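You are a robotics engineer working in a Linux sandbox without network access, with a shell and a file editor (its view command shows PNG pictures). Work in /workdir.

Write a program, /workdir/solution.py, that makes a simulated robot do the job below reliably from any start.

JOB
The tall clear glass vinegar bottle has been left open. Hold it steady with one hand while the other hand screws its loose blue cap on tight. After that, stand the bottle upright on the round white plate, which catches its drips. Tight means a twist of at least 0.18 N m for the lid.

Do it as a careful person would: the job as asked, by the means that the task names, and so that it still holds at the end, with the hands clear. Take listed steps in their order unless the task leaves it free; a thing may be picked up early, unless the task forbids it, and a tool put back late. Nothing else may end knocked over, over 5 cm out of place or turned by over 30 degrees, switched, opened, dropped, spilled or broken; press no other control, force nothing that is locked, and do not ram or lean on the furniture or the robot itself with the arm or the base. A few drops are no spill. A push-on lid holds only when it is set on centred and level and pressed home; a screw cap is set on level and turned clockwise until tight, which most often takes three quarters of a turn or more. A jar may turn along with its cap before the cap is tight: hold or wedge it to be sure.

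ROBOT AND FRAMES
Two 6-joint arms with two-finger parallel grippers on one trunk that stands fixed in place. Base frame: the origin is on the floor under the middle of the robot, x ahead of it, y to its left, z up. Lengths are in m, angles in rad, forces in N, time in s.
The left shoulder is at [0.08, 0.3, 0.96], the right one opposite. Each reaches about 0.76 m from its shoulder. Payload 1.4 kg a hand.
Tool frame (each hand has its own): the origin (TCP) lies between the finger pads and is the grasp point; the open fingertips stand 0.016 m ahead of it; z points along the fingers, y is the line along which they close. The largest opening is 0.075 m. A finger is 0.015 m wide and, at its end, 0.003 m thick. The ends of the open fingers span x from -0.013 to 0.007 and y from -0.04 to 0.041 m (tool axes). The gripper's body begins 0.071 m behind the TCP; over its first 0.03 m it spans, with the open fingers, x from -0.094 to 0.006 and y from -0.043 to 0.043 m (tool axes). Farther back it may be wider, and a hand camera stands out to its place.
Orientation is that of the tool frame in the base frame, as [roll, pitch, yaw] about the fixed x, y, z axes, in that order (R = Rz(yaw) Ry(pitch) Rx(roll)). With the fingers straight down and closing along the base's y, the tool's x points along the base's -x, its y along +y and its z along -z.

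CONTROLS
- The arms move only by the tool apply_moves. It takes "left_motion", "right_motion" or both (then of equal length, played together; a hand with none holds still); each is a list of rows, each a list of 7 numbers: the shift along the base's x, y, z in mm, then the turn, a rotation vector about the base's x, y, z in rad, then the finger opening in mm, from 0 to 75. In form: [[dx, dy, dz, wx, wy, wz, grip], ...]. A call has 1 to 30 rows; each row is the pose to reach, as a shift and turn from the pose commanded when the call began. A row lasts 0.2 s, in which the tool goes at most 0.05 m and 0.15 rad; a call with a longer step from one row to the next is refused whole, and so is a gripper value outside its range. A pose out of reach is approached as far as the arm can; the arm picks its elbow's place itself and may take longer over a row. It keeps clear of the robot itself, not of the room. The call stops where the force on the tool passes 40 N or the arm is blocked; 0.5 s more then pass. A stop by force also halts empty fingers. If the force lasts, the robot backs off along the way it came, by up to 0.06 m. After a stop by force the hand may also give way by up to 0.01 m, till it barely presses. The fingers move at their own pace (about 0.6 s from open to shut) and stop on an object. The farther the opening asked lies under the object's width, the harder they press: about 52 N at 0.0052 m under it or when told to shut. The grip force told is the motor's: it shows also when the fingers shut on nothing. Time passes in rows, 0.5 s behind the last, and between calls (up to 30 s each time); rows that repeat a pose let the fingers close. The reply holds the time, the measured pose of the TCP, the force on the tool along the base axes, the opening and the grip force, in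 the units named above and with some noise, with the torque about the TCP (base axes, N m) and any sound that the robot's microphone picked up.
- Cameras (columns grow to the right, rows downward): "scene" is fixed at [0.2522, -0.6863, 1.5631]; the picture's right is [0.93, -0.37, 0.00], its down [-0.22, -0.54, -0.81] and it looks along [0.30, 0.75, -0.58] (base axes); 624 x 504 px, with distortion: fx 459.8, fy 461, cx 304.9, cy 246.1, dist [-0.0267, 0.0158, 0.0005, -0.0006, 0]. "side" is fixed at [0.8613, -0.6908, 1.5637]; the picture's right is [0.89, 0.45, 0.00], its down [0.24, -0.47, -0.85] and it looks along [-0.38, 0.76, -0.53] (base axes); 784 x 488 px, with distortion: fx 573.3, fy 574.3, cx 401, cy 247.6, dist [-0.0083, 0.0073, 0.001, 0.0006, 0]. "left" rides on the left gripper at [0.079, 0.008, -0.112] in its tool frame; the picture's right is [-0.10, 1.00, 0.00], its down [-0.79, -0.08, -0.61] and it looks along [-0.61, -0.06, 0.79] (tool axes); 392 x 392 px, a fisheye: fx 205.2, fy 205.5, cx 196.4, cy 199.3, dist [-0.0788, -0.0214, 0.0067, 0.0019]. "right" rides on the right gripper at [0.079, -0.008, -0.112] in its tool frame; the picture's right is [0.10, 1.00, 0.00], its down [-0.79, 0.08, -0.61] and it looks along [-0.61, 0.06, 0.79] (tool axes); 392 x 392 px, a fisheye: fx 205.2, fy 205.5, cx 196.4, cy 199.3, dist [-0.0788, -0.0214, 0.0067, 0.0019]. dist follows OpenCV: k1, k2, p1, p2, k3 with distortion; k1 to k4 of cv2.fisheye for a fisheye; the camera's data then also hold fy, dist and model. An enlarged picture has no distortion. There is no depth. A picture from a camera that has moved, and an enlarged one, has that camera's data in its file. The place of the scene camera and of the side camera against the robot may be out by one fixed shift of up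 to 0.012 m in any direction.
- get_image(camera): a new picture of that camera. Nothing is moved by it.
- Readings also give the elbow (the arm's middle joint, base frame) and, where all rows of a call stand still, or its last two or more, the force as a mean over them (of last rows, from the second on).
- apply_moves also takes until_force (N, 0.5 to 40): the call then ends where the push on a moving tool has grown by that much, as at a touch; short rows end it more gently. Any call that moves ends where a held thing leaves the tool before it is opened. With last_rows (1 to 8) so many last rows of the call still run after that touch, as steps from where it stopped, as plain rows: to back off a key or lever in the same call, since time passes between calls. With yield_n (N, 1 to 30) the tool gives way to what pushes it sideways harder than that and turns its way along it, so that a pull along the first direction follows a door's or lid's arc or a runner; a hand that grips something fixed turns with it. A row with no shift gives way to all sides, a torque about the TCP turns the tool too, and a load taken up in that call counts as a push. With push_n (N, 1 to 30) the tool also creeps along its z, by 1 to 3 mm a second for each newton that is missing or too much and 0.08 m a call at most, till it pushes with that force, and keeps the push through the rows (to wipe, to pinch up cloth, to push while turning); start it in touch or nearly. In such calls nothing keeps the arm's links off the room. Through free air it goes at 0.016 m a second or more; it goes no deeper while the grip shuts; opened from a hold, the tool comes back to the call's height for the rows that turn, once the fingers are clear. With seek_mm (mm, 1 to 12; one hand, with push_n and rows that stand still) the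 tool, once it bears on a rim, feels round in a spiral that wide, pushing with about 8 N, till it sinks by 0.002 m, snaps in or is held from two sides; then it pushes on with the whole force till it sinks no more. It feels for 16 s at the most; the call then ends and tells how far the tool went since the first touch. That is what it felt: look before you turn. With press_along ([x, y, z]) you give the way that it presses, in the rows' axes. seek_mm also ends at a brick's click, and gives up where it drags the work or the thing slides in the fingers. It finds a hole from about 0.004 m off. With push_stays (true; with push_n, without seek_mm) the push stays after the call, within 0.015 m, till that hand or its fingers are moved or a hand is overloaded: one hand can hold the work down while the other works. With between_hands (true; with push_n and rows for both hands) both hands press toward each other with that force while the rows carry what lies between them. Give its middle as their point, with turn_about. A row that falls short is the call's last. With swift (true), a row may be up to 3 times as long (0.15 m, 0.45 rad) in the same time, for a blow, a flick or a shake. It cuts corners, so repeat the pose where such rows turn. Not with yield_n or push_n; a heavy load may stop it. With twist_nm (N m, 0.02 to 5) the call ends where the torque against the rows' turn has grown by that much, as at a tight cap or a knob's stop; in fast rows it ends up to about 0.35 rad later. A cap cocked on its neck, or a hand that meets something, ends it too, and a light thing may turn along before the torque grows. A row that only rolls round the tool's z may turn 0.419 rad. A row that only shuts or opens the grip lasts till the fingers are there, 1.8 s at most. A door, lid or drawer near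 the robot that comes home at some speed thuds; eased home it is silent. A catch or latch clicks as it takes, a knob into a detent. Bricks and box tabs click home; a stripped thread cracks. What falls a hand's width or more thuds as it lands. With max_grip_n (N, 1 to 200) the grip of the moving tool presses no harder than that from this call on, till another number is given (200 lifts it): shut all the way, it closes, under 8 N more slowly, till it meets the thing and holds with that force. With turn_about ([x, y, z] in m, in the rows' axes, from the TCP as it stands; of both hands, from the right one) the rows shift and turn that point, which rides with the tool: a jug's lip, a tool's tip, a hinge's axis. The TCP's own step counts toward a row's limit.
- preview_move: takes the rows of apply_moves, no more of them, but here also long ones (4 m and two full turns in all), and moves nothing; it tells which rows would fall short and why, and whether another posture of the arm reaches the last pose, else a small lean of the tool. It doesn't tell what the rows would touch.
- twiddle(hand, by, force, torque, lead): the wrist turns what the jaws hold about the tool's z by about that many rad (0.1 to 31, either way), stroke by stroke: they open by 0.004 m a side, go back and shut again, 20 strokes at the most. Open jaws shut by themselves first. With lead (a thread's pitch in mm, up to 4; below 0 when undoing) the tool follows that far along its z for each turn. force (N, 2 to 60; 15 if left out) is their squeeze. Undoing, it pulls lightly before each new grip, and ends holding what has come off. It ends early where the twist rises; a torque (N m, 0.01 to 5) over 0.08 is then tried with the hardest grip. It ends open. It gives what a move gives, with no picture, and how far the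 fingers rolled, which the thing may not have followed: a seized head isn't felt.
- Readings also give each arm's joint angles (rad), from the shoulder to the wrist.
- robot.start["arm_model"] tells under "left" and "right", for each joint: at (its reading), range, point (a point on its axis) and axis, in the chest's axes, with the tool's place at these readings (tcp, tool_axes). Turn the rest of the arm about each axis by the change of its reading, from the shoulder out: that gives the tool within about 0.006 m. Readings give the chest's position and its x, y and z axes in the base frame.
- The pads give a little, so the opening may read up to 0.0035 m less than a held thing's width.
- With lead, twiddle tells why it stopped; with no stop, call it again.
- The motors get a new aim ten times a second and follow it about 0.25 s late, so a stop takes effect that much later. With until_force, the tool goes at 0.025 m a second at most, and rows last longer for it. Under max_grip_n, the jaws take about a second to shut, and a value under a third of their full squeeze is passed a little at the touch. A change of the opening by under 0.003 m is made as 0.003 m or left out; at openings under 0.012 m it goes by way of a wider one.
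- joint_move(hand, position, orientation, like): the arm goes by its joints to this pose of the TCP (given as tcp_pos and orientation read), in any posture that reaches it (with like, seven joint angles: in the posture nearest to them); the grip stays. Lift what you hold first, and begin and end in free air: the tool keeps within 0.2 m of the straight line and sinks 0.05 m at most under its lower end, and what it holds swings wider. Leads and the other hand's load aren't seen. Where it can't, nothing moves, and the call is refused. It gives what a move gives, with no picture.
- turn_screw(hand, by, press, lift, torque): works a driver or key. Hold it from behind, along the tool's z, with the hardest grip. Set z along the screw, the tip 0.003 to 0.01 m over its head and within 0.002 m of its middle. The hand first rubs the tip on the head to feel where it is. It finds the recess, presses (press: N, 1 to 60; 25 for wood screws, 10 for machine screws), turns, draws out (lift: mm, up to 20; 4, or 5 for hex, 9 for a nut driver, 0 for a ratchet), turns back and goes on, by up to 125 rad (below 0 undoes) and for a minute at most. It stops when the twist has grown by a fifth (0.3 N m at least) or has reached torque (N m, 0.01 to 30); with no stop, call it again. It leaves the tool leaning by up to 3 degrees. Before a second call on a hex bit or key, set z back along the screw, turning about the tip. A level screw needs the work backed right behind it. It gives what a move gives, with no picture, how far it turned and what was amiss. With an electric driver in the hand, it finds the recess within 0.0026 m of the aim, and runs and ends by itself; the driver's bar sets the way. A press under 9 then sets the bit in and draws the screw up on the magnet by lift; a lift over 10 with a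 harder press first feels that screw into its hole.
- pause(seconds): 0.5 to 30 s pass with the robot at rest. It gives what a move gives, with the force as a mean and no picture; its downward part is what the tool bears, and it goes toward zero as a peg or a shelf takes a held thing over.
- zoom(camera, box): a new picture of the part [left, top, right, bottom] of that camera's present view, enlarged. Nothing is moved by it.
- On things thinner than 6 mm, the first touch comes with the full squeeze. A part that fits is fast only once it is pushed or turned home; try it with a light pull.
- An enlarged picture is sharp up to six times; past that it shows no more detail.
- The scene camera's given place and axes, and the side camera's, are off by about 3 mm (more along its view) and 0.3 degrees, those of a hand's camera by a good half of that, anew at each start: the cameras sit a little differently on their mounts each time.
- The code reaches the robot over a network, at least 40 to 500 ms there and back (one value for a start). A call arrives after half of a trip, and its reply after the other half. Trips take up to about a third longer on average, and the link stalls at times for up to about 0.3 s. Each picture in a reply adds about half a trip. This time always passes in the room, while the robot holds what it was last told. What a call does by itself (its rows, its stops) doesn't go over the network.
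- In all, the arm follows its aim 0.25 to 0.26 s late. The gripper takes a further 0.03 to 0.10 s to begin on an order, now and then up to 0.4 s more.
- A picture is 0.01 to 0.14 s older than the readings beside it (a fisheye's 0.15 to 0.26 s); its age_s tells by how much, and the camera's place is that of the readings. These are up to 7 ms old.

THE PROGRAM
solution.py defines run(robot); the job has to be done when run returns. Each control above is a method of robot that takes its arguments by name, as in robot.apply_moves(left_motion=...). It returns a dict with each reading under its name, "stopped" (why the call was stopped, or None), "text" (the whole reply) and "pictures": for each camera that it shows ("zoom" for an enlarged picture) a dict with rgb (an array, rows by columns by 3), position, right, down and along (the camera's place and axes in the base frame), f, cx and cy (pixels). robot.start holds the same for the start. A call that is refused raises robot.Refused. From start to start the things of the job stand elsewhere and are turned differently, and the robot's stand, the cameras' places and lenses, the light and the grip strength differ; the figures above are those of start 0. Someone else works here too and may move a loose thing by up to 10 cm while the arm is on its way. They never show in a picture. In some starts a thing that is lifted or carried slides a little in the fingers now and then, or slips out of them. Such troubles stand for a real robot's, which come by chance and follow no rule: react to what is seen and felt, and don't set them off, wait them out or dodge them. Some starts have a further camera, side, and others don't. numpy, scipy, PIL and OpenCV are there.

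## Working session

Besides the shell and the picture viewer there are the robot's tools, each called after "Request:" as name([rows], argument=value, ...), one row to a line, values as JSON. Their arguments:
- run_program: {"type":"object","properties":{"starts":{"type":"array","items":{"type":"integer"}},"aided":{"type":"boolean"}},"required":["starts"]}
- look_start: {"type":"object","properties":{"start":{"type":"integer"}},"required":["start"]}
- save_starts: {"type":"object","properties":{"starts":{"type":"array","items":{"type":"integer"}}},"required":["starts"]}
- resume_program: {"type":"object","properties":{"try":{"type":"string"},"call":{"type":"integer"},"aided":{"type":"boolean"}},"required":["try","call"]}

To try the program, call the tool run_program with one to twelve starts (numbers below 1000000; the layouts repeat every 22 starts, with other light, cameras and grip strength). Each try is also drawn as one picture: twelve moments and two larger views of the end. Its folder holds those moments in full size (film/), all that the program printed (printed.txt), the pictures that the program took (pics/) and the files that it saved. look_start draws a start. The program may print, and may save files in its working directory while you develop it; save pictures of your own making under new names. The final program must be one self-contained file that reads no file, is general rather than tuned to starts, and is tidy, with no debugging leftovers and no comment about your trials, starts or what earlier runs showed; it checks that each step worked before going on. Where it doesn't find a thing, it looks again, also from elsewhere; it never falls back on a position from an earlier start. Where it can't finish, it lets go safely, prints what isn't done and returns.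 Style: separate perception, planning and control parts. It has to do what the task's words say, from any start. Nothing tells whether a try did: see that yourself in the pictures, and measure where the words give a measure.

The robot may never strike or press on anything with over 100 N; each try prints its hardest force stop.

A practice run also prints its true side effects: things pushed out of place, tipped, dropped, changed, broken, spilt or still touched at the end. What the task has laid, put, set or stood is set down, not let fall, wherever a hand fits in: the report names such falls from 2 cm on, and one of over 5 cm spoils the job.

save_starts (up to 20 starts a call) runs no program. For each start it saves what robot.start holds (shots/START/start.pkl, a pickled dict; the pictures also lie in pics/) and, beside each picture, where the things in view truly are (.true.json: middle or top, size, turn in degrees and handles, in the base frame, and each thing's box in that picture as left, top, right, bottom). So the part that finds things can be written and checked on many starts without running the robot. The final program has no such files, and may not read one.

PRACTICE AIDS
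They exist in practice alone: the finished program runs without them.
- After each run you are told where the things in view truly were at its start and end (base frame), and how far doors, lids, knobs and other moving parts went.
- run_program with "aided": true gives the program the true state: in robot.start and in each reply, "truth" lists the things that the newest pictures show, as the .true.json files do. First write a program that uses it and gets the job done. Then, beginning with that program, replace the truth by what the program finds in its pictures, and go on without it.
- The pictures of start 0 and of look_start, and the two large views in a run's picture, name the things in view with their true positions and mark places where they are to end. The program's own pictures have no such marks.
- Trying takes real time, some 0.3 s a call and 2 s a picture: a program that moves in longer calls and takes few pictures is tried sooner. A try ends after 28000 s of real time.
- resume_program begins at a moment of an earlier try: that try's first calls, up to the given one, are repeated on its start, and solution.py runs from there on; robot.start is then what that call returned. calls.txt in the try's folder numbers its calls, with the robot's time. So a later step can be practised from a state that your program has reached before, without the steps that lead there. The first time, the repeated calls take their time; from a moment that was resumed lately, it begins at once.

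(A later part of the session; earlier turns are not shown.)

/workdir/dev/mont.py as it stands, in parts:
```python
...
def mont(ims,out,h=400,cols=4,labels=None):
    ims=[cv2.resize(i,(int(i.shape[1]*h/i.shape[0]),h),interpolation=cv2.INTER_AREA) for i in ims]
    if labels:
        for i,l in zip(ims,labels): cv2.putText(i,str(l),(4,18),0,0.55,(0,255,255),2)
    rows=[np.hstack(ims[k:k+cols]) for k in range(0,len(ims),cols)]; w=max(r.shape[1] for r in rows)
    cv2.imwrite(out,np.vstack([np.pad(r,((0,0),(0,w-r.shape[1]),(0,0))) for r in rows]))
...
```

```bash
cd /workdir; cat dev/perc.py; cat dev/arm.py; cat dev/kin.py
```

```text
from scipy.ndimage import map_coordinates
UP=np.array([0,0,1.0])
def unit(v): return np.asarray(v,float)/np.linalg.norm(v)
def blueness(c): return (c[...,2]-c[...,0])/(c[...,2]+c[...,0]+20)
class View:
    def __init__(s,pic):
        s.pic=pic; s.position=np.array(pic['position'],float)
        rgb=cv2.GaussianBlur(pic['rgb'].astype(np.float32),(0,0),0.8)
        s.rgb=rgb; s.hue=blueness(rgb)
    def colours(s,uv): return cv2.remap(s.rgb,uv[...,0],uv[...,1],cv2.INTER_LINEAR,borderValue=(np.nan,)*3)
    def project(s,X): return project(s.pic,X)
    def sample(s,img,uv): return map_coordinates(img,[uv[...,1],uv[...,0]],order=1,mode='constant',cval=np.nan)
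def frame(axis,toward):
    x=unit(toward-axis*(toward@axis)); return np.column_stack([x,np.cross(axis,x),axis])
def hull_edges(view,O,F,profile,span=np.pi,n=90):
    ph=np.linspace(-np.pi,np.pi,120,endpoint=False)
    M=np.concatenate([np.c_[r*np.cos(ph),r*np.sin(ph),z+0*ph] for r,z in profile])
    uv=view.project(O+M@F.T)
    idx=cv2.convexHull(uv.astype(np.float32),returnPoints=False)[:,0]; idx=np.r_[idx,idx[0]]
    seg=np.diff(uv[idx],axis=0); ln=np.linalg.norm(seg,axis=1); cum=np.r_[0,np.cumsum(ln)]
    s=(np.arange(n)+.5)/n*cum[-1]; k=np.searchsorted(cum,s)-1; t=((s-cum[k])/ln[k])[:,None]
    P=M[idx[k]]*(1-t)+M[idx[k+1]]*t
    N=np.c_[seg[k,1],-seg[k,0]]/ln[k,None]
    N*=np.sign(np.sum(N*(uv[idx[k]]-uv.mean(0)),1))[:,None]
    keep=np.abs(np.arctan2(P[:,1],P[:,0]))<=span
    return P[keep],N[keep]
def curve_edges(view,O,F,P,out):
    uv=view.project(O+P@F.T); T=np.gradient(uv,axis=0); N=np.c_[T[:,1],-T[:,0]]/np.linalg.norm(T,axis=1)[:,None]
    N*=np.sign(np.sum(N*(view.project(O+(P+1e-3*out)@F.T)-uv),1))[:,None]
    return P,N
SH=dict(ring=[(0.01526,0.2129),(0.01514,0.2172)],cap=[(0.0158,0),(0.0158,0.001),(0.01513,0.0156),(0.01457,0.0169),(0.0133,0.0174)],label=(0.0328,0.017,0.121))
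def ring_edges(view,O,F):
    r,z=SH['ring'][0]; eye=(view.position-O)@F
    if eye[2]>z: return hull_edges(view,O,F,SH['ring'],rad(112),110)
    a=hull_edges(view,O,F,SH['ring'],rad(92),130); ph=np.linspace(-1.1,1.1,30)
    b=curve_edges(view,O,F,np.c_[r*np.cos(ph),r*np.sin(ph),z+0*ph],-UP)
    return np.r_[a[0],b[0]],np.r_[a[1],b[1]]
def cap_edges(view,O,F): return hull_edges(view,O,F,SH['cap'],n=120)
def label_edges(view,O,F):
    r,z0,z1=SH['label']; d=(view.position-O)@F[:,0]; lim=np.arccos(min(r/d,0.99))
    ph=np.linspace(-.9*lim,.9*lim,36); zs=np.linspace(z0+.004,z1-.004,14); parts=[]
    for z,sg in((z0,-1),(z1,1)): parts.append(curve_edges(view,O,F,np.c_[r*np.cos(ph),r*np.sin(ph),z+0*ph],sg*UP))
    for a in(-lim,lim):
        o=np.array([np.cos(a),np.sin(a),0]); parts.append(curve_edges(view,O,F,r*o+zs[:,None]*UP,o))
    return np.concatenate([p[0] for p in parts]),np.concatenate([p[1] for p in parts])
def bottle_edges(view,O,F):
    a,b=ring_edges(view,O,F),label_edges(view,O,F); return np.r_[a[0],b[0]],np.r_[a[1],b[1]]
from scipy.ndimage import maximum_filter1d
def find_edges(view,uv,N,reach):
    s=np.arange(-reach-8,reach+4.01,0.5); T=np.c_[-N[:,1],N[:,0]]
    pts=(uv[:,None]+s[None,:,None]*N[:,None]).astype(np.float32)
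    col=sum(view.colours(pts+k*T[:,None].astype(np.float32)) for k in(-1,0,1))/3
    hue=blueness(col); j=np.arange(15,len(s)-7); s=s[j]
    step=np.nan_to_num(col[:,j+2]-col[:,j-2]); warm=step[...,0]-step[...,2]
    drop=np.sqrt(np.sum(step**2,-1)+2*warm**2)
    inner=maximum_filter1d(np.nan_to_num(hue),13,axis=1)[:,j-8]; outer=np.nan_to_num(hue[:,j+6],nan=1)
    ok=(inner>0.06)&(outer<0.5*inner)&(drop>10)&(warm>-2)
    peak=(drop[:,1:-1]>=drop[:,:-2])&(drop[:,1:-1]>drop[:,2:])&ok[:,1:-1]
    merit=np.where(peak,drop[:,1:-1]*np.exp(-0.5*(s[1:-1]/reach)**2),0); k=merit.argmax(1)+1; i=np.arange(len(uv))
    l,c,r=drop[i,k-1],drop[i,k],drop[i,k+1]
    off=s[k]+0.25*(l-r)/np.minimum(l-2*c+r,-1e-6)
    return off,merit.max(1)>0
def refine(obs,O,A,reaches=(10,7,5,3,2,2),tilt_sd=0.1,dbg=None):
    O=np.array(O,float); A0=A=np.array(A,float)
    for reach in reaches:
        J=[];R=[];n=0; D=[]
        E=frame(A,np.array([1,0.1,0]))
        for view,fn in obs:
            F=frame(A,view.position-O); P,N=fn(view,O,F); X=P@F.T; uv=view.project(O+X)
            off,ok=find_edges(view,uv,N,reach); n+=len(ok); D.append((uv,N,off,ok))
            moves=[np.tile(e,(len(X),1)) for e in np.eye(3)]+[np.cross(E[:,k],X) for k in(0,1)]
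            J.append(np.stack([np.sum((view.project(O+X+1e-5*m)-uv)*N,1)/1e-5 for m in moves],1)[ok]); R.append(off[ok])
        J=np.concatenate(J); R=np.concatenate(R)
        if len(R)<12:
            if dbg is not None: dbg.extend(D)
            return O,A,0,9
        prior=np.diag([1/0.05]*3+[1/tilt_sd]*2); back=np.r_[0,0,0,np.cross(A,A0)@E[:,:2]]
        d=np.zeros(5)
        for it in range(8):
            w=1/(1+((R-J@d)/max(0.5,reach*0.5**(1+it/2)))**2)
            d=np.linalg.solve((J.T*w)@J+prior**2,(J.T*w)@R+prior**2@back)
        O=O+d[:3]; A=Rot.from_rotvec(E[:,:2]@d[3:]).apply(A)
    res=R-J@d
    if dbg is not None: dbg.extend(D)
    return O,A,np.sum(np.abs(res)<1.0)/n,np.sqrt(np.mean(np.minimum(res**2,4)))
def shift_search(view,fn,O,A,px,step=2,scales=np.arange(0.88,1.13,0.03)):
    gx=cv2.Sobel(cv2.GaussianBlur(np.clip(view.hue,0,.3),(0,0),step*.8),cv2.CV_32F,1,0); gy=cv2.Sobel(cv2.GaussianBlur(np.clip(view.hue,0,.3),(0,0),step*.8),cv2.CV_32F,0,1)
    best=(-1,None); H,W=gx.shape; d=np.arange(-px,px+1,step)
    for sc in scales:
        F=frame(A,view.position-O); P,N=fn(view,O,F); mid=O+A*P[:,2].mean(); O1=O+(mid-view.position)*(sc-1)
        uv=np.round(view.project(O1+P@F.T)).astype(int)
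        u=np.clip(uv[:,0,None,None]+d[None,None,:],0,W-1); v=np.clip(uv[:,1,None,None]+d[None,:,None],0,H-1)
        S=-(gx[v,u]*N[:,0,None,None]+gy[v,u]*N[:,1,None,None]).mean(0); j,i=np.unravel_index(S.argmax(),S.shape)
        if S[j,i]>best[0]:
            m=O1+A*P[:,2].mean(); ax=np.array([view.pic['right'],view.pic['down']]); r=unit(m-view.position); ax=ax-np.outer(ax@r,r)
            Jm=np.stack([(view.project(m+1e-4*a)-view.project(m))/1e-4 for a in ax],1)
            best=(S[j,i],O1+np.linalg.solve(Jm,[d[i],d[j]])@ax)
    return best[1],best[0]
def draw(view,D,S=2):
    im=cv2.resize(view.pic['rgb'][...,::-1],None,fx=S,fy=S,interpolation=cv2.INTER_CUBIC); uv,N,off,ok=D
    for u,n,o,k in zip(uv,N,off,ok):
        cv2.circle(im,tuple(np.round((u+.5)*S-.5).astype(int)),1,(0,0,255),-1)
        if k: cv2.circle(im,tuple(np.round((u+o*n+.5)*S-.5).astype(int)),1,(0,255,0),-1)
    return im

def crop(v,D,S=3,m=.65):
    im=draw(v,D,S); c=(D[0].mean(0)*S).astype(int); h=int(np.ptp(D[0],axis=0).max()*S*m)
    return np.pad(im,((2*h,2*h),(2*h,2*h),(0,0)))[max(0,c[1]+h):c[1]+3*h,max(0,c[0]+h):c[0]+3*h]
L1,L2,L3,L4,OX=0.264,0.2523,0.0739,0.1664,0.0435
def ik(side,p,R):
    b=np.array([0.06,0.3 if side=='left' else -0.3,0.96])
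    W=p-L4*R[:,2]-OX*R[:,0]-b
    q1=np.arctan2(W[1],W[0]); e=np.array([np.cos(q1),np.sin(q1),0]); n=np.array([-e[1],e[0],0])
    yaw=np.arcsin(R[:,2]@n); phi=np.arctan2(R[:,2]@e,R[2,2])%(2*np.pi)
    r=W@e-0.02-L3*np.sin(phi); z=W[2]-L3*np.cos(phi); d=np.hypot(r,z)
    c=np.clip((d*d-L1*L1-L2*L2)/(2*L1*L2),-1,1); el=np.arccos(c)
    q2=np.arctan2(r,z)-np.arctan2(L2*np.sin(el),L1+L2*np.cos(el)); q4=el+0.2402; q5=phi-q2-q4
    x0=np.cos(phi)*e-np.sin(phi)*np.array([0,0,1.]); roll=np.arctan2(np.cross(x0,R[:,0])@R[:,2],x0@R[:,0])
    return d,np.array([q1,q2,q4,q5,yaw,roll])
def fk(side,q):
    b=np.array([0.06,0.3 if side=='left' else -0.3,0.96]); Z=np.array([0,0,1.])
    e=np.array([np.cos(q[0]),np.sin(q[0]),0]); n=np.array([-e[1],e[0],0]); d=lambda a:np.sin(a)*e+np.cos(a)*Z
    s=b+0.02*e; el=s+L1*d(q[1]); w=el+L2*d(q[1]+q[2]-0.2402); phi=q[1]+q[2]+q[3]; W=w+L3*d(phi)
    x0=d(phi+np.pi/2); z=np.cos(q[4])*d(phi)+np.sin(q[4])*n; x=Rot.from_rotvec(z*q[5]).apply(x0)
    p=W+L4*z+OX*x; R=np.column_stack([x,np.cross(z,x),z])
    J=np.array([np.r_[np.cross(a,p-o),a] for a,o in((Z,b),(n,s),(n,el),(n,w),(-x0,W),(z,W))]).T
    return p,R,J

DRAG=np.array([3.5,13,9,8,5,5])*1e-3; BITE=np.array([6,2.5,6,8,8,6])*1e-3; KP=np.array([80,80,80,10,10,10.])
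class Arm:
    def __init__(s,g,side):
        s.g=g; s.side=side; s.aim=g.pose(side); s.bias=np.zeros(6); s.slide=np.zeros(6); s.force=np.zeros(3)
    @property
    def pose(s): return s.g.pose(s.side)
    def q(s,pose=None): return ik(s.side,*(pose or s.pose))[1]
    def move(s,p=None,R=None,pivot=np.zeros(3),step=0.025,turn=0.09,learn=0.5,force=None,hold=0,**kw):
        p0,R0=s.pose; R=R0 if R is None else R; c0=p0+R0@pivot; c=c0 if p is None else np.array(p,float)
        w=Rot.from_matrix(R@R0.T).as_rotvec(); n=int(np.clip(np.ceil(max(np.linalg.norm(c-c0)/step,np.linalg.norm(w)/turn)),2,30-hold))
        f0=s.force; f1=f0 if force is None else np.array(force,float)
        q0=qp=s.q(); ph=s.slide.copy(); rows=[]
        for k in range(1,n+1):
            Rk=Rot.from_rotvec(w*k/n).as_matrix()@R0; q=s.q((c0+(c-c0)*k/n-Rk@pivot,Rk))
            ph+=(np.sign(q-qp)-ph)*(1-np.exp(-np.abs(q-qp)/BITE)); qp=q
            load=fk(s.side,q)[2][:3].T@(f0+(f1-f0)*k/n)/KP
            pc,Rc,_=fk(s.side,q+s.bias+load+DRAG*ph)
            rows.append([*(1000*(pc-s.aim[0])),*Rot.from_matrix(Rc@s.aim[1].T).as_rotvec(),s.g.grip[s.side]])
        s.g.last=s.g.r.apply_moves(**{s.side+'_motion':[[float(x) for x in r] for r in rows+[rows[-1]]*hold]},**kw); s.force=f1
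        s.aim=(pc,Rc)
        if s.g.last['stopped']: print('STOP',s.g.last['stopped']); s.aim=s.pose; s.slide[:]=0; return
        q=s.q(); s.lag=s.q(s.aim)-q; rest=s.lag-load; dq=q-q0
        moved=1-np.exp(-np.abs(dq)/BITE); exp=s.slide+(np.sign(dq)-s.slide)*moved
        if n>3: exp=np.where(np.abs(ph)>0.9,np.where(np.abs(dq)>0.03,ph,exp),exp)
        if learn:
            s.bias+=learn*moved*(rest-s.bias-DRAG*exp); s.bias+=learn*(np.clip(s.bias,rest-1.15*DRAG,rest+1.15*DRAG)-s.bias)
        s.slide=np.clip((rest-s.bias)/DRAG,-1.15,1.15)
    def go(s,p,R,tries=3,tol=0.001,pivot=np.zeros(3),**kw):
        for i in range(tries):
            s.move(p,R,pivot,**kw); p0,R0=s.pose; e=np.array(p)-p0-R0@pivot; w=Rot.from_matrix(R@R0.T).as_rotvec()
            print('   go',s.side,i,(e*1000).round(1),deg(w).round(1),'bias',(s.bias*1000).round())
            if np.linalg.norm(e)<tol and np.linalg.norm(w)<0.015: break
import numpy as np
from scipy.spatial.transform import Rotation as Rot
def tool_axes(heading,tilt,roll=0.0):
    z=np.array([np.sin(tilt)*np.cos(heading),np.sin(tilt)*np.sin(heading),-np.cos(tilt)])
    y=np.array([-np.sin(heading),np.cos(heading),0.0])
    return np.column_stack([np.cross(y,z),y,z])@Rot.from_rotvec([0,0,roll]).as_matrix()
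L1,L2,L3,L4,OX=0.264,0.2523,0.0739,0.1664,0.0435
def ik(side,p,R):
    b=np.array([0.06,0.3 if side=='left' else -0.3,0.96])
    W=p-L4*R[:,2]-OX*R[:,0]-b
    q1=np.arctan2(W[1],W[0]); e=np.array([np.cos(q1),np.sin(q1),0]); n=np.array([-e[1],e[0],0])
    yaw=np.arcsin(R[:,2]@n); phi=np.arctan2(R[:,2]@e,R[2,2])%(2*np.pi)
    r=W@e-0.02-L3*np.sin(phi); z=W[2]-L3*np.cos(phi); d=np.hypot(r,z)
    c=np.clip((d*d-L1*L1-L2*L2)/(2*L1*L2),-1,1); el=np.arccos(c)
    q2=np.arctan2(r,z)-np.arctan2(L2*np.sin(el),L1+L2*np.cos(el)); q4=el+0.2402; q5=phi-q2-q4
    x0=np.cos(phi)*e-np.sin(phi)*np.array([0,0,1.]); roll=np.arctan2(np.cross(x0,R[:,0])@R[:,2],x0@R[:,0])
    return d,np.array([q1,q2,q4,q5,yaw,roll])
if __name__=='__main__':
    r=np.radians
    print(ik('right',np.array([0.3976,-0.3031,0.8845]),tool_axes(0,0)))
    for name,side,p in [('cap','right',(.69,-.13,.923)),('cap','right',(.59,-.23,.923)),('neck','right',(.64,-.09,1.137)),('neck','right',(.635,-.13,1.137)),('neck','right',(.57,-.09,1.137)),('body','left',(.64,-.09,1.02)),('body','left',(.635,-.13,1.02)),('body','left',(.713,-.062,1.02))]:
        print(name,p)
        for t in (0,45,50,60,70,80,90,100):
            ok=[]
            for h in range(-120,121,2):
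                d,q=ik(side,np.array(p),tool_axes(r(h),r(t)))
                if d<0.507 and abs(q[3])<1.5 and abs(q[4])<1.5 and abs(q[5])<2: ok.append(h)
            print('   ',t,(ok[0],ok[-1]) if ok else None,end='')
        print()
def fk(side,q):
    b=np.array([0.06,0.3 if side=='left' else -0.3,0.96]); Z=np.array([0,0,1.])
    e=np.array([np.cos(q[0]),np.sin(q[0]),0]); n=np.array([-e[1],e[0],0]); d=lambda a:np.sin(a)*e+np.cos(a)*Z
    s=b+0.02*e; el=s+L1*d(q[1]); w=el+L2*d(q[1]+q[2]-0.2402); phi=q[1]+q[2]+q[3]; W=w+L3*d(phi)
    x0=d(phi+np.pi/2); z=np.cos(q[4])*d(phi)+np.sin(q[4])*n; x=Rot.from_rotvec(z*q[5]).apply(x0)
    p=W+L4*z+OX*x; R=np.column_stack([x,np.cross(z,x),z])
    J=np.array([np.r_[np.cross(a,p-o),a] for a,o in((Z,b),(n,s),(n,el),(n,w),(-x0,W),(z,W))]).T
    return p,R,J
```

```bash
cd /workdir; for i in 2 3 4 5 6 7; do echo "--- e$i"; cat dev/e$i.py; done; cat dev/mont.py; cat dev/survey.py
```

```text
--- e2
def fit(g,cam,fn,O,A,z,half,tag,px=90,sd=0.1):
    v=View(g.zoom_at(cam,O+A*z,half,tag) if half else g.pic(cam,tag=tag)); O1,sc=shift_search(v,fn,O,A,px)
    O1,A1,q,rms=refine([(v,fn)],O1,A,tilt_sd=sd)
    print('  fit',tag,O1,deg(A1[:2]).round(1),round(q,2),round(rms,2)); return O1,A1
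def run(robot):
    g=Rig(robot); g.init_cams()
    B=np.array(g.truth['vinegar bottle']['centre']); B[2]=0.91; C=np.array(g.truth['lid']['centre']); C[2]=0.91
    edge=C[0]-0.12
    g.move({'left':((0.39,0.3,1.0),tool_axes(0,rad(5))),'right':((0.39,-0.3,1.0),tool_axes(0,rad(5)))})
    RL=tool_axes(rad(-50),rad(80)); a=unit(RL[:,2]*[1,1,0]); RR=tool_axes(rad(10),rad(46))
    g.move({'left':((0.42,0.2,1.06),RL),'right':((0.45,-0.25,1.03),RR)})
    g.go('right',C+[0,0,0.06]-RR[:,2]*0.03,RR,tries=2)
    O,A=fit(g,'right',cap_edges,C,UP,0.009,50,'cap')
    g.go('right',O+A*0.025,RR,tries=2); O,A=fit(g,'right',cap_edges,O,A,0.009,50,'cap')
    g.go('right',O+A*0.018-unit(RR[:,2]*[1,1,0])*0.004,RR,tries=3); g.show('right'); g.pic('right',tag='pre'); g.zoom_at('side',C+[-.05,0,.03],70,'pick')
    g.fingers('right',0,max_grip_n=20); g.show('right','shut'); g.pic('right',tag='shut')
    p,R=g.pose('right'); z0=p[2]
    g.go('right',p+[0,0,0.022],RR,tries=1); g.go('right',(edge+0.05,-0.27,z0+0.012),RR,tries=2)
    g.shift('right',(0,0,-0.025),n=5,until_force=4); g.show('right','down')
    g.fingers('right',60); g.show('right','open'); p,R=g.pose('right'); S=p*[1,1,0]+[0,0,O[2]]
    g.pic('right',tag='staged'); print(g.truth['lid'])
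    RR=tool_axes(rad(10),rad(85))
    g.go('right',p+[0,0,0.03],None if 0 else R,tries=1); g.go('right',p+[-0.02,0,0.075],RR,tries=2)
    O,A=fit(g,'right',cap_edges,S,UP,0.009,60,'cap')
    g.go('right',O+A*0.013,RR,tries=3); g.show('right'); g.zoom_at('side',S+[-.05,0,0],70,'pick2')
    g.fingers('right',0,max_grip_n=20); g.show('right','shut')
    p,R=g.pose('right'); g.go('right',p+[0,0,0.08],RR,tries=1); p,R=g.pose('right')
    O,A=fit(g,'right',cap_edges,p-UP*0.013,UP,0.009,50,'held'); print('in tool',R.T@(O-p),R.T@A)
    g.go('left',B+[0,0,0.12]-a*0.1,RL,tries=2)
    O,A=fit(g,'left',label_edges,B,UP,0,0,'bottle',20,0.03)
    g.go('left',O+A*0.115-a*0.055,RL,tries=2)
    O,A=fit(g,'left',label_edges,O,A,0,0,'bottle',20,0.03)
    RL=Rot.align_vectors([A],[UP])[0].as_matrix()@RL
    g.go('left',O+A*0.115-a*0.05,RL,tries=2); g.go('left',O+A*0.115+a*0.004,RL,tries=2,step=0.01)
    g.pic('left',tag='in'); print(g.truth['vinegar bottle'])
    g.fingers('left',0); g.show('left','shut'); g.pic('left',tag='shut'); print(g.truth['vinegar bottle'])
    p,R=g.pose('left'); g.go('left',p+[0,0,0.015],R,tries=1); g.show('left','lifted')
    g.go('left',(0.60,-0.08,p[2]+0.015),R,tries=2,step=0.015);g.pic('left',tag='carried'); print(g.truth['vinegar bottle'])
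    g.shift('left',(0,0,-0.03),n=5,until_force=5); g.show('left','down'); g.pic('side',tag='down'); print(g.truth['vinegar bottle'])
    g.save()
--- e3
def run(robot):
    g=Rig(robot); g.init_cams()
    B=np.array(g.truth['vinegar bottle']['centre']); B[2]=0.91
    p,R=g.pose('right'); hold=np.array([0.0135,0.001,-0.008]); RR=tool_axes(rad(60),rad(85))
    g.go('right',(0.55,-0.2,1.17),tool_axes(rad(40),rad(85)),tries=1)
    g.go('right',B+[0,0,0.233+0.015]-RR@hold,RR,tries=2)
    def look():
        p,R=g.pose('right')
        v=View(g.zoom_at('right',B+[0,0,0.228],65,'both'))
        O,_=shift_search(v,cap_edges,p+R@hold,UP,20,scales=[1]); O,A,q,r=refine([(v,cap_edges)],O,UP)
        Ob,_=shift_search(v,ring_edges,B,UP,60); Ob,Ab,qb,rb=refine([(v,ring_edges)],Ob,UP)
        top=Ob+Ab*0.233
        print('cap',O,deg(A[:2]).round(1),round(q,2),'top',top,deg(Ab[:2]).round(1),round(qb,2),'rel',(O-top)*1000,'hold',R.T@(O-p))
        b,l=g.truth['vinegar bottle'],g.truth['lid']; print('   truth',b['centre'],b['tilt'],b['yaw'],l['centre'],l['tilt'],l['yaw'])
        return O,A,top,Ab
    for k,h in enumerate((0.008,0.004)):
        O,A,top,Ab=look(); p,R=g.pose('right'); g.go('right',p+top+[0,0,h]-O,RR,tries=3,tol=0.001)
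    look(); g.zoom_at('side',B+[0,0,0.23],40,'above')
    for k in range(5):
        g.shift('right',(0,0,-0.006),n=2); g.show('right','press')
    look(); g.zoom_at('side',B+[0,0,0.23],40,'pressed'); g.pic('left',[140,190,280,330],'pressed')
    g.save()
--- e4
def run(robot):
    g=Rig(robot); rng=np.random.default_rng(1); H=('left','right'); rec=[]
    cmd={h:g.pose(h) for h in H}
    def to(goals,n):
        mo={}
        for h,(p,R) in goals.items():
            dp=p-cmd[h][0]; w=Rot.from_matrix(R@cmd[h][1].T).as_rotvec(); cmd[h]=(p,R)
            mo[h+'_motion']=[[*(1000*dp*k/n),*(w*k/n),75] for k in range(1,n+1)]
        g.last=robot.apply_moves(**mo); rec.append((dict(cmd),{k:v for k,v in g.last.items() if k not in('pictures','truth')},n))
    to({'left':(np.array((0.39,0.3,1.0)),tool_axes(0,rad(5))),'right':(np.array((0.39,-0.3,1.0)),tool_axes(0,rad(5)))},5)
    to({'left':(np.array((0.45,0.25,1.1)),tool_axes(rad(-20),rad(80))),'right':(np.array((0.45,-0.3,1.16)),tool_axes(rad(20),rad(85)))},14)
    P={'left':np.array((0.66,0.3,1.05)),'right':np.array((0.6,-0.28,1.15))}; R={'left':tool_axes(rad(-15),rad(80)),'right':tool_axes(rad(40),rad(85))}
    to({h:(P[h],R[h]) for h in H},10)
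    for i in range(60):
        s=(0.02,0.01,0.004)[i%3]; d={h:rng.normal(size=3)*s*.6-0.2*(cmd[h][0]-P[h]) for h in H}
        to({h:(cmd[h][0]+d[h],Rot.from_rotvec(rng.normal(size=3)*s*1.5).as_matrix()@R[h]) for h in H},(2,5)[i//3%2])
        if i%10==0:
            g.last=robot.pause(seconds=1.5); rec.append((dict(cmd),{k:v for k,v in g.last.items() if k not in('pictures','truth')},0))
    pickle.dump((rec,{k:v for k,v in robot.start.items() if k!='pictures'}),open('rec.pkl','wb'))
--- e5
def run(robot):
    g=Rig(robot); g.init_cams(); a=Arm(g,'right')
    B=np.array(g.truth['vinegar bottle']['centre']); B[2]=0.91
    hold=np.array([0.0138,0.0018,-0.0078]); RR=tool_axes(rad(65),rad(85))
    a.go((0.55,-0.2,1.17),tool_axes(rad(40),rad(85)),tries=2)
    a.go(B+[0,0,0.233+0.018],RR,pivot=hold)
    def look(tag='both'):
        p,R=g.pose('right')
        v=View(g.zoom_at('right',B+[0,0,0.228],55,tag))
        O,_=shift_search(v,cap_edges,p+R@hold,UP,10,scales=[1]); O,A,q,r=refine([(v,cap_edges)],O,UP)
        Ob,_=shift_search(v,ring_edges,B,UP,60); Ob,Ab,qb,rb=refine([(v,ring_edges)],Ob,UP)
        top=Ob+Ab*0.215+UP*0.018
        print('cap',deg(A[:2]).round(1),round(q,2),'top',top,deg(Ab[:2]).round(1),round(qb,2),'rel',((O-top)*1000).round(1),'hold',(R.T@(O-p)*1000).round(1))
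        b,l=g.truth['vinegar bottle'],g.truth['lid']; print('   truth',b['centre'],b['tilt'],b['yaw'],l['centre'],l['tilt'],l['yaw'],{k:v for k,v in l.items() if k not in('name','centre','size','yaw','tilt','foot_top_z')})
        return O,A,top,Ab
    for h in (0.008,0.004):
        O,A,top,Ab=look(); p,R=a.pose; a.go(p+R@hold+top+[0,0,h]-O,RR,pivot=hold,tol=0.0007)
    O,A,top,Ab=look(); p,R=a.pose; c=p+R@hold+top-O
    a.move(c+[0,0,-0.008],RR,pivot=hold,step=0.003,learn=0); g.show('right','down'); look('down')
    p,R=a.pose; a.move(c*[1,1,0]+(p+R@hold)*UP,RR,pivot=hold,force=(0,0,-2),learn=0); g.show('right','press'); look('press')
    for k in range(3):
        for h in(50,35,20):
            p,R=a.pose; a.move(c*[1,1,0]+(p+R@hold)*UP,tool_axes(rad(h),rad(85)),pivot=hold,turn=0.06,learn=0); g.show('right','turn')
        look(f'turn{k}')
        p,R=a.pose; g.grip['right']=45; a.move(None,None,force=(0,0,0),learn=0,hold=3); look('open')
        a.go(c*[1,1,0]+(p+R@hold)*UP,RR,pivot=hold,tries=2); g.grip['right']=0; a.move(None,None,learn=0,hold=6); g.show('right','shut'); look('shut')
    g.pic('side')
    g.save()
--- e6
def run(robot):
    g=Rig(robot); g.init_cams(); a=Arm(g,'right')
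    B=np.array(g.truth['vinegar bottle']['centre']); B[2]=0.91
    hold=np.array([0.0138,0.0018,-0.0098]); RR=tool_axes(rad(70),rad(85))
    c=np.array([0.5995,-0.0775,1.1325])
    def look(tag='both'):
        v=View(g.zoom_at('right',B+[0,0,0.222],45,tag))
        Ob,_=shift_search(v,ring_edges,B,UP,40); Ob,Ab,qb,rb=refine([(v,ring_edges)],Ob,UP); top=Ob+Ab*0.215+UP*0.018
        O,A,q,r=refine([(v,cap_edges)],top-UP*0.013,UP)
        b,l=g.truth['vinegar bottle'],g.truth['lid']
        print('rel',((O-top)*1000).round(1),round(q,2),round(qb,2),'truth',b['centre'],b['tilt'],b['yaw'],l['centre'],l['tilt'],l['yaw'])
    for k in range(9):
        g.grip['right']=45; a.move(None,None,learn=0,hold=3)
        a.move(c,RR,pivot=hold); g.grip['right']=0; a.move(None,None,learn=0,hold=6,max_grip_n=25); M=[]
        for h in(60,50,40,30,20):
            a.move(c,tool_axes(rad(h),rad(85)),pivot=hold,turn=0.06,learn=0); M.append((g.last['right_moment'][2],g.last['left_moment'][2],float(htr(a.pose[1])[0])))
        print(M); look(f'turn{k}')
    g.pic('side')
    g.save()
--- e7
def run(robot):
    g=Rig(robot); g.init_cams(); L=Arm(g,'left'); Rt=Arm(g,'right')
    def tr(n): p=np.array(g.truth[n]['centre']); p[2]=0.91; return p
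    B,C=tr('vinegar bottle'),tr('lid'); t0={n:tr(n) for n in('vinegar bottle','lid','side plate')}
    def note(tag):
        for n in t0:
            if np.linalg.norm(tr(n)-t0[n])>0.004: print('MOVED',tag,n,t0[n],tr(n),g.last['clock']); t0[n]=tr(n)
    L.move((0.39,0.3,1.0),tool_axes(0,rad(5))); Rt.move((0.39,-0.3,1.0),tool_axes(0,rad(5)))
    L.move((0.38,0.3,1.1),tool_axes(rad(-25),rad(65))); Rt.move((0.38,-0.32,1.1),tool_axes(rad(15),rad(55)))
    for cam in('scene','side'):
        if cam not in g.cam0: continue
        g.pic(cam,tag='raw'); note('raw'); f=g.cam0[cam]['f']; d=np.linalg.norm(g.cam0[cam]['position']-B)
        g.zoom_at(cam,tr('vinegar bottle')+[0.004,0.003,0.215],0.05*f/d,'ring'); g.zoom_at(cam,tr('lid')+[0.004,0.003,0.01],0.05*f/d,'cap')
    g.pic('left',tag='ready'); g.pic('right',tag='ready'); B=tr('vinegar bottle')
    h=np.arctan2(B[1]-0.3,B[0]-0.06)-rad(10); RL=tool_axes(h,rad(84)); a=unit(RL[:,2]*[1,1,0])
    for d in(0.13,0.07):
        L.move(B+[0,0,0.125]-a*d,RL); g.pic('left',tag=f'pre{d}'); note(f'left{d}')
        if np.linalg.norm(tr('vinegar bottle')-B)>0.004: break
        g.zoom_at('left',B+[0,0,0.18],45,f'top{d}')
    L.move(B+[0,0,0.125]-a*0.14,RL); L.move((0.38,0.3,1.1),tool_axes(rad(-25),rad(65)))
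    C=tr('lid'); RR=tool_axes(rad(30),rad(49))
    Rt.move(C+[0,0,0.06]-RR[:,2]*0.05,RR); g.pic('right',tag='cap'); note('right'); g.zoom_at('right',C,50,'capz')
    g.pic('scene',tag='end'); note('end')
    g.save()
import sys,pickle,cv2,numpy as np
def mont(ims,out,h=400,cols=4,labels=None):
    ims=[cv2.resize(i,(int(i.shape[1]*h/i.shape[0]),h),interpolation=cv2.INTER_AREA) for i in ims]
    if labels:
        for i,l in zip(ims,labels): cv2.putText(i,str(l),(4,18),0,0.55,(0,255,255),2)
    rows=[np.hstack(ims[k:k+cols]) for k in range(0,len(ims),cols)]; w=max(r.shape[1] for r in rows)
    cv2.imwrite(out,np.vstack([np.pad(r,((0,0),(0,w-r.shape[1]),(0,0))) for r in rows]))
if __name__=='__main__':
    L=pickle.load(open(sys.argv[1]+'/log.pkl','rb'))
    idx=eval(sys.argv[2]) if len(sys.argv)>2 else range(len(L))
    mont([L[i]['pic']['rgb'][...,::-1].copy() for i in idx],'dev/m.png',int(sys.argv[3]) if len(sys.argv)>3 else 392,int(sys.argv[4]) if len(sys.argv)>4 else 4,[f"{i} {L[i]['cam']} {L[i]['tag']}" for i in idx])
import pickle, json, numpy as np, cv2, glob
ims=[]
for i in range(40):
    s=pickle.load(open(f'shots/{i}/start.pkl','rb'))
    th={}
    for f in glob.glob(f'shots/{i}/pics/*.true.json'):
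        for t in json.load(open(f))['things']: th[t['name']]=t
    p=s['pictures']['scene']
    print(i,'side' in s['pictures'],p['position'].round(2),p['rgb'].shape[:2],round(p['f']),s['left_tcp_pos'],s['right_tcp_pos'],s['chest position'])
    for n,t in th.items(): print('     ',n,t.get('centre'),t.get('size'),t.get('yaw'),t.get('foot_top_z'), '' if 'size' in t else t)
    im=cv2.resize(p['rgb'][...,::-1].copy(),(480,380),interpolation=cv2.INTER_AREA)
    cv2.putText(im,str(i),(5,25),0,0.9,(0,255,255),2)
    ims.append(im)
for k in range(0,36,12):
    cv2.imwrite(f'dev/sheet{k}.png',np.vstack([np.hstack(ims[k+r*4:k+r*4+4]) for r in range(3)]))
```

Request:
run_program(starts=[55,56,57,58,59,60,61,62,63,64,65], aided=true)

```text
start 55: the program ran to its end; ended at 34 s after 24 calls; force stops 0; side effects: none; picture: runs/013_start55/film.png
truly, at the start (base frame, m): vinegar bottle middle [0.655, -0.024, 1.026], turned -34.0 degrees; side plate middle [0.618, 0.216, 0.92], turned 166.0 degrees; lid middle [0.64, -0.18, 0.919], turned -90.0 degrees
truly, at the end (base frame, m): vinegar bottle middle [0.655, -0.024, 1.026], turned -34.0 degrees; side plate middle [0.618, 0.216, 0.92], turned 166.0 degrees; lid middle [0.64, -0.18, 0.919], turned -90.0 degrees; sink plug middle [0.84, -0.2, 0.924], turned -90.0 degrees; dish brush middle [0.825, 0.02, 0.93], turned -86.0 degrees; sponge middle [0.97, -0.215, 0.926]; right hot plate heat dial middle [0.958, -0.01, 0.953], turned to 210.0 degrees (shut 210.0, open 0.0)
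truly, parts that move: right hot plate heat dial turns from 210 (shut) to 0 (open) degrees: 210 at the start, 210 to 210 on the way, 210 at the end; left hot plate heat dial turns from 210 (shut) to 0 (open) degrees: 210 at the start, 210 to 210 on the way, 210 at the end

start 56: the program ran to its end; ended at 22 s after 24 calls; force stops 0; side effects: none; picture: runs/013_start56/film.png
truly, at the start (base frame, m): vinegar bottle middle [0.629, -0.02, 1.026], turned -119.0 degrees; side plate middle [0.645, 0.31, 0.92], turned -106.0 degrees; lid middle [0.64, -0.13, 0.919], turned -90.0 degrees; pan cupboard door middle [0.565, 0.129, 0.51], turned to 0.0 degrees (shut 0.0, open 108.0)
truly, at the end (base frame, m): vinegar bottle middle [0.629, -0.02, 1.026], turned -119.0 degrees; side plate middle [0.645, 0.31, 0.92], turned -106.0 degrees; lid middle [0.64, -0.13, 0.919], turned -90.0 degrees; sink plug middle [0.84, -0.15, 0.924], turned -90.0 degrees; dish brush middle [0.825, 0.07, 0.93], turned -86.0 degrees; sponge middle [0.97, -0.165, 0.926]; right hot plate heat dial middle [0.958, 0.04, 0.953], turned to 210.0 degrees (shut 210.0, open 0.0)
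truly, parts that move: pan cupboard door turns from 0 (shut) to 108 (open) degrees: 0 at the start, 0 to 0 on the way, 0 at the end; right hot plate heat dial turns from 210 (shut) to 0 (open) degrees: 210 at the start, 210 to 210 on the way, 210 at the end

start 57: the program ran to its end; ended at 26 s after 24 calls; force stops 0; side effects: none; picture: runs/013_start57/film.png
truly, at the start (base frame, m): vinegar bottle middle [0.596, -0.078, 1.026], turned -115.0 degrees; side plate middle [0.57, 0.206, 0.92], turned -74.0 degrees; lid middle [0.59, -0.23, 0.919], turned -90.0 degrees; sink plug middle [0.79, -0.25, 0.924], turned -90.0 degrees; tea towel middle [0.781, 0.37, 0.697], its own corners [[0.626, 0.359, 0.583], [0.921, 0.359, 0.576], [0.928, 0.379, 0.593], [0.634, 0.379, 0.588]], 6% lying open
truly, at the end (base frame, m): vinegar bottle middle [0.596, -0.078, 1.026], turned -115.0 degrees; side plate middle [0.57, 0.206, 0.92], turned -74.0 degrees; lid middle [0.59, -0.23, 0.919], turned -90.0 degrees; sink plug middle [0.79, -0.25, 0.924], turned -90.0 degrees; dish brush middle [0.775, -0.03, 0.93], turned -86.0 degrees; sponge middle [0.92, -0.265, 0.926]; right hot plate heat dial middle [0.908, -0.06, 0.953], turned to 210.0 degrees (shut 210.0, open 0.0)
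truly, parts that move: right hot plate heat dial turns from 210 (shut) to 0 (open) degrees: 210 at the start, 210 to 210 on the way, 210 at the end; left hot plate heat dial turns from 210 (shut) to 0 (open) degrees: 210 at the start, 210 to 210 on the way, 210 at the end

start 58: the program ran to its end; ended at 31 s after 24 calls; force stops 0; side effects: none; picture: runs/013_start58/film.png
truly, at the start (base frame, m): vinegar bottle middle [0.51, -0.033, 1.026], turned -167.0 degrees; side plate middle [0.578, 0.192, 0.92], turned -80.0 degrees; lid middle [0.59, -0.13, 0.919], turned -90.0 degrees; sink plug middle [0.79, -0.15, 0.924], turned -90.0 degrees; pan cupboard door middle [0.515, 0.129, 0.51], turned to 0.0 degrees (shut 0.0, open 108.0); dish cloth middle [0.837, 0.305, 0.916], its own corners [[0.782, 0.204, 0.913], [0.786, 0.204, 0.919], [0.788, 0.404, 0.919], [0.784, 0.404, 0.913]], 52% lying open
truly, at the end (base frame, m): vinegar bottle middle [0.51, -0.033, 1.026], turned -167.0 degrees; side plate middle [0.578, 0.192, 0.92], turned -80.0 degrees; lid middle [0.59, -0.13, 0.919], turned -90.0 degrees; sink plug middle [0.79, -0.15, 0.924], turned -90.0 degrees; dish brush middle [0.775, 0.07, 0.93], turned -86.0 degrees; sponge middle [0.92, -0.165, 0.926]; right hot plate heat dial middle [0.908, 0.04, 0.953], turned to 210.0 degrees (shut 210.0, open 0.0)
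truly, parts that move: pan cupboard door turns from 0 (shut) to 108 (open) degrees: 0 at the start, 0 to 0 on the way, 0 at the end; right hot plate heat dial turns from 210 (shut) to 0 (open) degrees: 210 at the start, 210 to 210 on the way, 210 at the end

start 59: the program ran to its end; ended at 27 s after 24 calls; force stops 0; side effects: none; picture: runs/013_start59/film.png
truly, at the start (base frame, m): vinegar bottle middle [0.681, -0.096, 1.026], turned -156.0 degrees; side plate middle [0.621, 0.22, 0.92], turned -146.0 degrees; lid middle [0.64, -0.18, 0.919], turned -90.0 degrees
truly, at the end (base frame, m): vinegar bottle middle [0.681, -0.096, 1.026], turned -156.0 degrees; side plate middle [0.621, 0.22, 0.92], turned -146.0 degrees; lid middle [0.64, -0.18, 0.919], turned -90.0 degrees; sink plug middle [0.84, -0.2, 0.924], turned -90.0 degrees; dish brush middle [0.825, 0.02, 0.93], turned -86.0 degrees; sponge middle [0.97, -0.215, 0.926]; right hot plate heat dial middle [0.958, -0.01, 0.953], turned to 210.0 degrees (shut 210.0, open 0.0)
truly, parts that move: right hot plate heat dial turns from 210 (shut) to 0 (open) degrees: 210 at the start, 210 to 210 on the way, 210 at the end; left hot plate heat dial turns from 210 (shut) to 0 (open) degrees: 210 at the start, 210 to 210 on the way, 210 at the end

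start 60: the program ran to its end; ended at 24 s after 24 calls; force stops 0; side effects: none; picture: runs/013_start60/film.png
truly, at the start (base frame, m): vinegar bottle middle [0.639, -0.049, 1.026], turned -89.0 degrees; side plate middle [0.657, 0.135, 0.92], turned 177.0 degrees; lid middle [0.69, -0.18, 0.919], turned -90.0 degrees
truly, at the end (base frame, m): vinegar bottle middle [0.639, -0.049, 1.026], turned -89.0 degrees; side plate middle [0.657, 0.135, 0.92], turned 177.0 degrees; lid middle [0.69, -0.18, 0.919], turned -90.0 degrees; sink plug middle [0.89, -0.2, 0.924], turned -90.0 degrees; dish brush middle [0.875, 0.02, 0.93], turned -86.0 degrees; sponge middle [1.02, -0.215, 0.926]; right hot plate heat dial middle [1.008, -0.01, 0.953], turned to 210.0 degrees (shut 210.0, open 0.0)
truly, parts that move: right hot plate heat dial turns from 210 (shut) to 0 (open) degrees: 210 at the start, 210 to 210 on the way, 210 at the end

start 61: the program ran to its end; ended at 31 s after 24 calls; force stops 0; side effects: none; picture: runs/013_start61/film.png
truly, at the start (base frame, m): vinegar bottle middle [0.734, 0.002, 1.026], turned -153.0 degrees; side plate middle [0.626, 0.25, 0.92], turned 55.0 degrees; lid middle [0.64, -0.18, 0.919], turned -90.0 degrees
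truly, at the end (base frame, m): vinegar bottle middle [0.734, 0.002, 1.026], turned -153.0 degrees; side plate middle [0.626, 0.25, 0.92], turned 55.0 degrees; lid middle [0.64, -0.18, 0.919], turned -90.0 degrees; sink plug middle [0.84, -0.2, 0.924], turned -90.0 degrees; dish brush middle [0.825, 0.02, 0.93], turned -86.0 degrees; sponge middle [0.97, -0.215, 0.926]; right hot plate heat dial middle [0.958, -0.01, 0.953], turned to 210.0 degrees (shut 210.0, open 0.0)
truly, parts that move: right hot plate heat dial turns from 210 (shut) to 0 (open) degrees: 210 at the start, 210 to 210 on the way, 210 at the end; left hot plate heat dial turns from 210 (shut) to 0 (open) degrees: 210 at the start, 210 to 210 on the way, 210 at the end

start 62: the program ran to its end; ended at 23 s after 24 calls; force stops 0; side effects: none; picture: runs/013_start62/film.png
truly, at the start (base frame, m): vinegar bottle middle [0.713, -0.062, 1.026], turned -73.0 degrees; side plate middle [0.635, 0.167, 0.92], turned 94.0 degrees; lid middle [0.64, -0.18, 0.919], turned -90.0 degrees
truly, at the end (base frame, m): vinegar bottle middle [0.713, -0.062, 1.026], turned -73.0 degrees; side plate middle [0.635, 0.167, 0.92], turned 94.0 degrees; lid middle [0.64, -0.18, 0.919], turned -90.0 degrees; sink plug middle [0.84, -0.2, 0.924], turned -90.0 degrees; dish brush middle [0.825, 0.02, 0.93], turned -86.0 degrees; sponge middle [0.97, -0.215, 0.926]; right hot plate heat dial middle [0.958, -0.01, 0.953], turned to 210.0 degrees (shut 210.0, open 0.0)
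truly, parts that move: right hot plate heat dial turns from 210 (shut) to 0 (open) degrees: 210 at the start, 210 to 210 on the way, 210 at the end; left hot plate heat dial turns from 210 (shut) to 0 (open) degrees: 210 at the start, 210 to 210 on the way, 210 at the end

start 63: the program ran to its end; ended at 31 s after 24 calls; force stops 0; side effects: none; picture: runs/013_start63/film.png
truly, at the start (base frame, m): vinegar bottle middle [0.702, -0.039, 1.026], turned -13.0 degrees; side plate middle [0.683, 0.228, 0.92], turned 131.0 degrees; lid middle [0.69, -0.13, 0.919], turned -90.0 degrees
truly, at the end (base frame, m): vinegar bottle middle [0.702, -0.039, 1.026], turned -13.0 degrees; side plate middle [0.683, 0.228, 0.92], turned 131.0 degrees; lid middle [0.69, -0.13, 0.919], turned -90.0 degrees; sink plug middle [0.89, -0.15, 0.924], turned -90.0 degrees; dish brush middle [0.875, 0.07, 0.93], turned -86.0 degrees; sponge middle [1.02, -0.165, 0.926]; right hot plate heat dial middle [1.008, 0.04, 0.953], turned to 210.0 degrees (shut 210.0, open 0.0)
truly, parts that move: right hot plate heat dial turns from 210 (shut) to 0 (open) degrees: 210 at the start, 210 to 210 on the way, 210 at the end

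start 64: the program ran to its end; ended at 31 s after 24 calls; force stops 0; side effects: none; picture: runs/013_start64/film.png
truly, at the start (base frame, m): vinegar bottle middle [0.602, -0.077, 1.026], turned -101.0 degrees; side plate middle [0.588, 0.129, 0.92], turned -24.0 degrees; lid middle [0.59, -0.23, 0.919], turned -90.0 degrees; sink plug middle [0.79, -0.25, 0.924], turned -90.0 degrees; tea towel middle [0.781, 0.37, 0.697], its own corners [[0.626, 0.359, 0.583], [0.921, 0.359, 0.576], [0.928, 0.379, 0.593], [0.634, 0.379, 0.588]], 6% lying open
truly, at the end (base frame, m): vinegar bottle middle [0.602, -0.077, 1.026], turned -101.0 degrees; side plate middle [0.588, 0.129, 0.92], turned -24.0 degrees; lid middle [0.59, -0.23, 0.919], turned -90.0 degrees; sink plug middle [0.79, -0.25, 0.924], turned -90.0 degrees; dish brush middle [0.775, -0.03, 0.93], turned -86.0 degrees; sponge middle [0.92, -0.265, 0.926]; right hot plate heat dial middle [0.908, -0.06, 0.953], turned to 210.0 degrees (shut 210.0, open 0.0)
truly, parts that move: right hot plate heat dial turns from 210 (shut) to 0 (open) degrees: 210 at the start, 210 to 210 on the way, 210 at the end; left hot plate heat dial turns from 210 (shut) to 0 (open) degrees: 210 at the start, 210 to 210 on the way, 210 at the end

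start 65: the program ran to its end; ended at 26 s after 24 calls; force stops 0; side effects: none; picture: runs/013_start65/film.png
truly, at the start (base frame, m): vinegar bottle middle [0.628, -0.092, 1.026], turned -161.0 degrees; side plate middle [0.688, 0.252, 0.92], turned -104.0 degrees; lid middle [0.69, -0.18, 0.919], turned -90.0 degrees
truly, at the end (base frame, m): vinegar bottle middle [0.628, -0.092, 1.026], turned -161.0 degrees; side plate middle [0.688, 0.252, 0.92], turned -104.0 degrees; lid middle [0.69, -0.18, 0.919], turned -90.0 degrees; sink plug middle [0.89, -0.2, 0.924], turned -90.0 degrees; dish brush middle [0.875, 0.02, 0.93], turned -86.0 degrees; sponge middle [1.02, -0.215, 0.926]; right hot plate heat dial middle [1.008, -0.01, 0.953], turned to 210.0 degrees (shut 210.0, open 0.0)
truly, parts that move: right hot plate heat dial turns from 210 (shut) to 0 (open) degrees: 210 at the start, 210 to 210 on the way, 210 at the end
```

```bash
cd /workdir; grep -h -E "MOVED|STOP" runs/013*/printed.txt | head; cat > dev/data.py <<'E'
import pickle,glob,numpy as np
def runs():
    for s in range(44,66):
        d=glob.glob(f'runs/01[23]_start{s}')[0]
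        yield s,pickle.load(open(d+'/log.pkl','rb'))
E
python3 - <<'E'
import sys; sys.path.insert(0,'dev')
from data import *; from mont import mont
R=list(runs())
for s,L in R:
    t=L[0]['truth']; print(s%22, np.round(t['vinegar bottle']['centre'][:2],3),np.round(t['lid']['centre'][:2],3),np.round(t['side plate']['centre'][:2],3), [ (l['cam'][:2],l['tag']) for l in L][:3], len(L))
ims=[];lab=[]
for s,L in R:
    for l in L:
        if l['tag']=='ready' and l['cam']=='left': ims.append(l['pic']['rgb'][::-1,::-1,::-1].copy()); lab.append(s)
mont(ims[:12],'dev/m.png',392,4,lab)
E
```

```text
0 [ 0.607 -0.009] [ 0.64 -0.18] [0.63  0.262] [('sc', 'raw'), ('sc', 'ring'), ('sc', 'cap')] 15
1 [ 0.685 -0.051] [ 0.69 -0.18] [0.689 0.167] [('sc', 'raw'), ('sc', 'ring'), ('sc', 'cap')] 15
2 [ 0.572 -0.11 ] [ 0.64 -0.23] [0.631 0.134] [('sc', 'raw'), ('sc', 'ring'), ('sc', 'cap')] 15
3 [ 0.598 -0.043] [ 0.64 -0.18] [0.658 0.151] [('sc', 'raw'), ('sc', 'ring'), ('sc', 'cap')] 15
4 [ 0.613 -0.085] [ 0.64 -0.23] [0.631 0.21 ] [('sc', 'raw'), ('sc', 'ring'), ('sc', 'cap')] 15
5 [ 0.655 -0.065] [ 0.64 -0.18] [0.637 0.167] [('sc', 'raw'), ('sc', 'ring'), ('sc', 'cap')] 15
6 [ 0.65  -0.084] [ 0.69 -0.18] [0.689 0.128] [('sc', 'raw'), ('sc', 'ring'), ('sc', 'cap')] 15
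7 [ 0.635 -0.072] [ 0.64 -0.23] [0.678 0.232] [('sc', 'raw'), ('sc', 'ring'), ('sc', 'cap')] 15
8 [ 0.621 -0.055] [ 0.64 -0.13] [0.619 0.154] [('sc', 'raw'), ('sc', 'ring'), ('sc', 'cap')] 15
9 [ 0.624 -0.102] [ 0.69 -0.18] [0.678 0.186] [('sc', 'raw'), ('sc', 'ring'), ('sc', 'cap')] 15
10 [0.544 0.077] [ 0.59 -0.13] [0.575 0.285] [('sc', 'raw'), ('sc', 'ring'), ('sc', 'cap')] 15
11 [ 0.655 -0.024] [ 0.64 -0.18] [0.618 0.216] [('sc', 'raw'), ('sc', 'ring'), ('sc', 'cap')] 15
12 [ 0.629 -0.02 ] [ 0.64 -0.13] [0.645 0.31 ] [('sc', 'raw'), ('sc', 'ring'), ('sc', 'cap')] 15
13 [ 0.596 -0.078] [ 0.59 -0.23] [0.57  0.206] [('sc', 'raw'), ('sc', 'ring'), ('sc', 'cap')] 15
14 [ 0.51  -0.033] [ 0.59 -0.13] [0.578 0.192] [('sc', 'raw'), ('sc', 'ring'), ('sc', 'cap')] 15
15 [ 0.681 -0.096] [ 0.64 -0.18] [0.621 0.22 ] [('sc', 'raw'), ('sc', 'ring'), ('sc', 'cap')] 15
16 [ 0.639 -0.049] [ 0.69 -0.18] [0.657 0.135] [('sc', 'raw'), ('sc', 'ring'), ('sc', 'cap')] 15
17 [0.734 0.002] [ 0.64 -0.18] [0.626 0.25 ] [('sc', 'raw'), ('sc', 'ring'), ('sc', 'cap')] 15
18 [ 0.713 -0.062] [ 0.64 -0.18] [0.635 0.167] [('sc', 'raw'), ('sc', 'ring'), ('sc', 'cap')] 15
19 [ 0.702 -0.039] [ 0.69 -0.13] [0.683 0.228] [('sc', 'raw'), ('sc', 'ring'), ('sc', 'cap')] 15
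20 [ 0.602 -0.077] [ 0.59 -0.23] [0.588 0.129] [('sc', 'raw'), ('sc', 'ring'), ('sc', 'cap')] 15
21 [ 0.628 -0.092] [ 0.69 -0.18] [0.688 0.252] [('sc', 'raw'), ('sc', 'ring'), ('sc', 'cap')] 15
```

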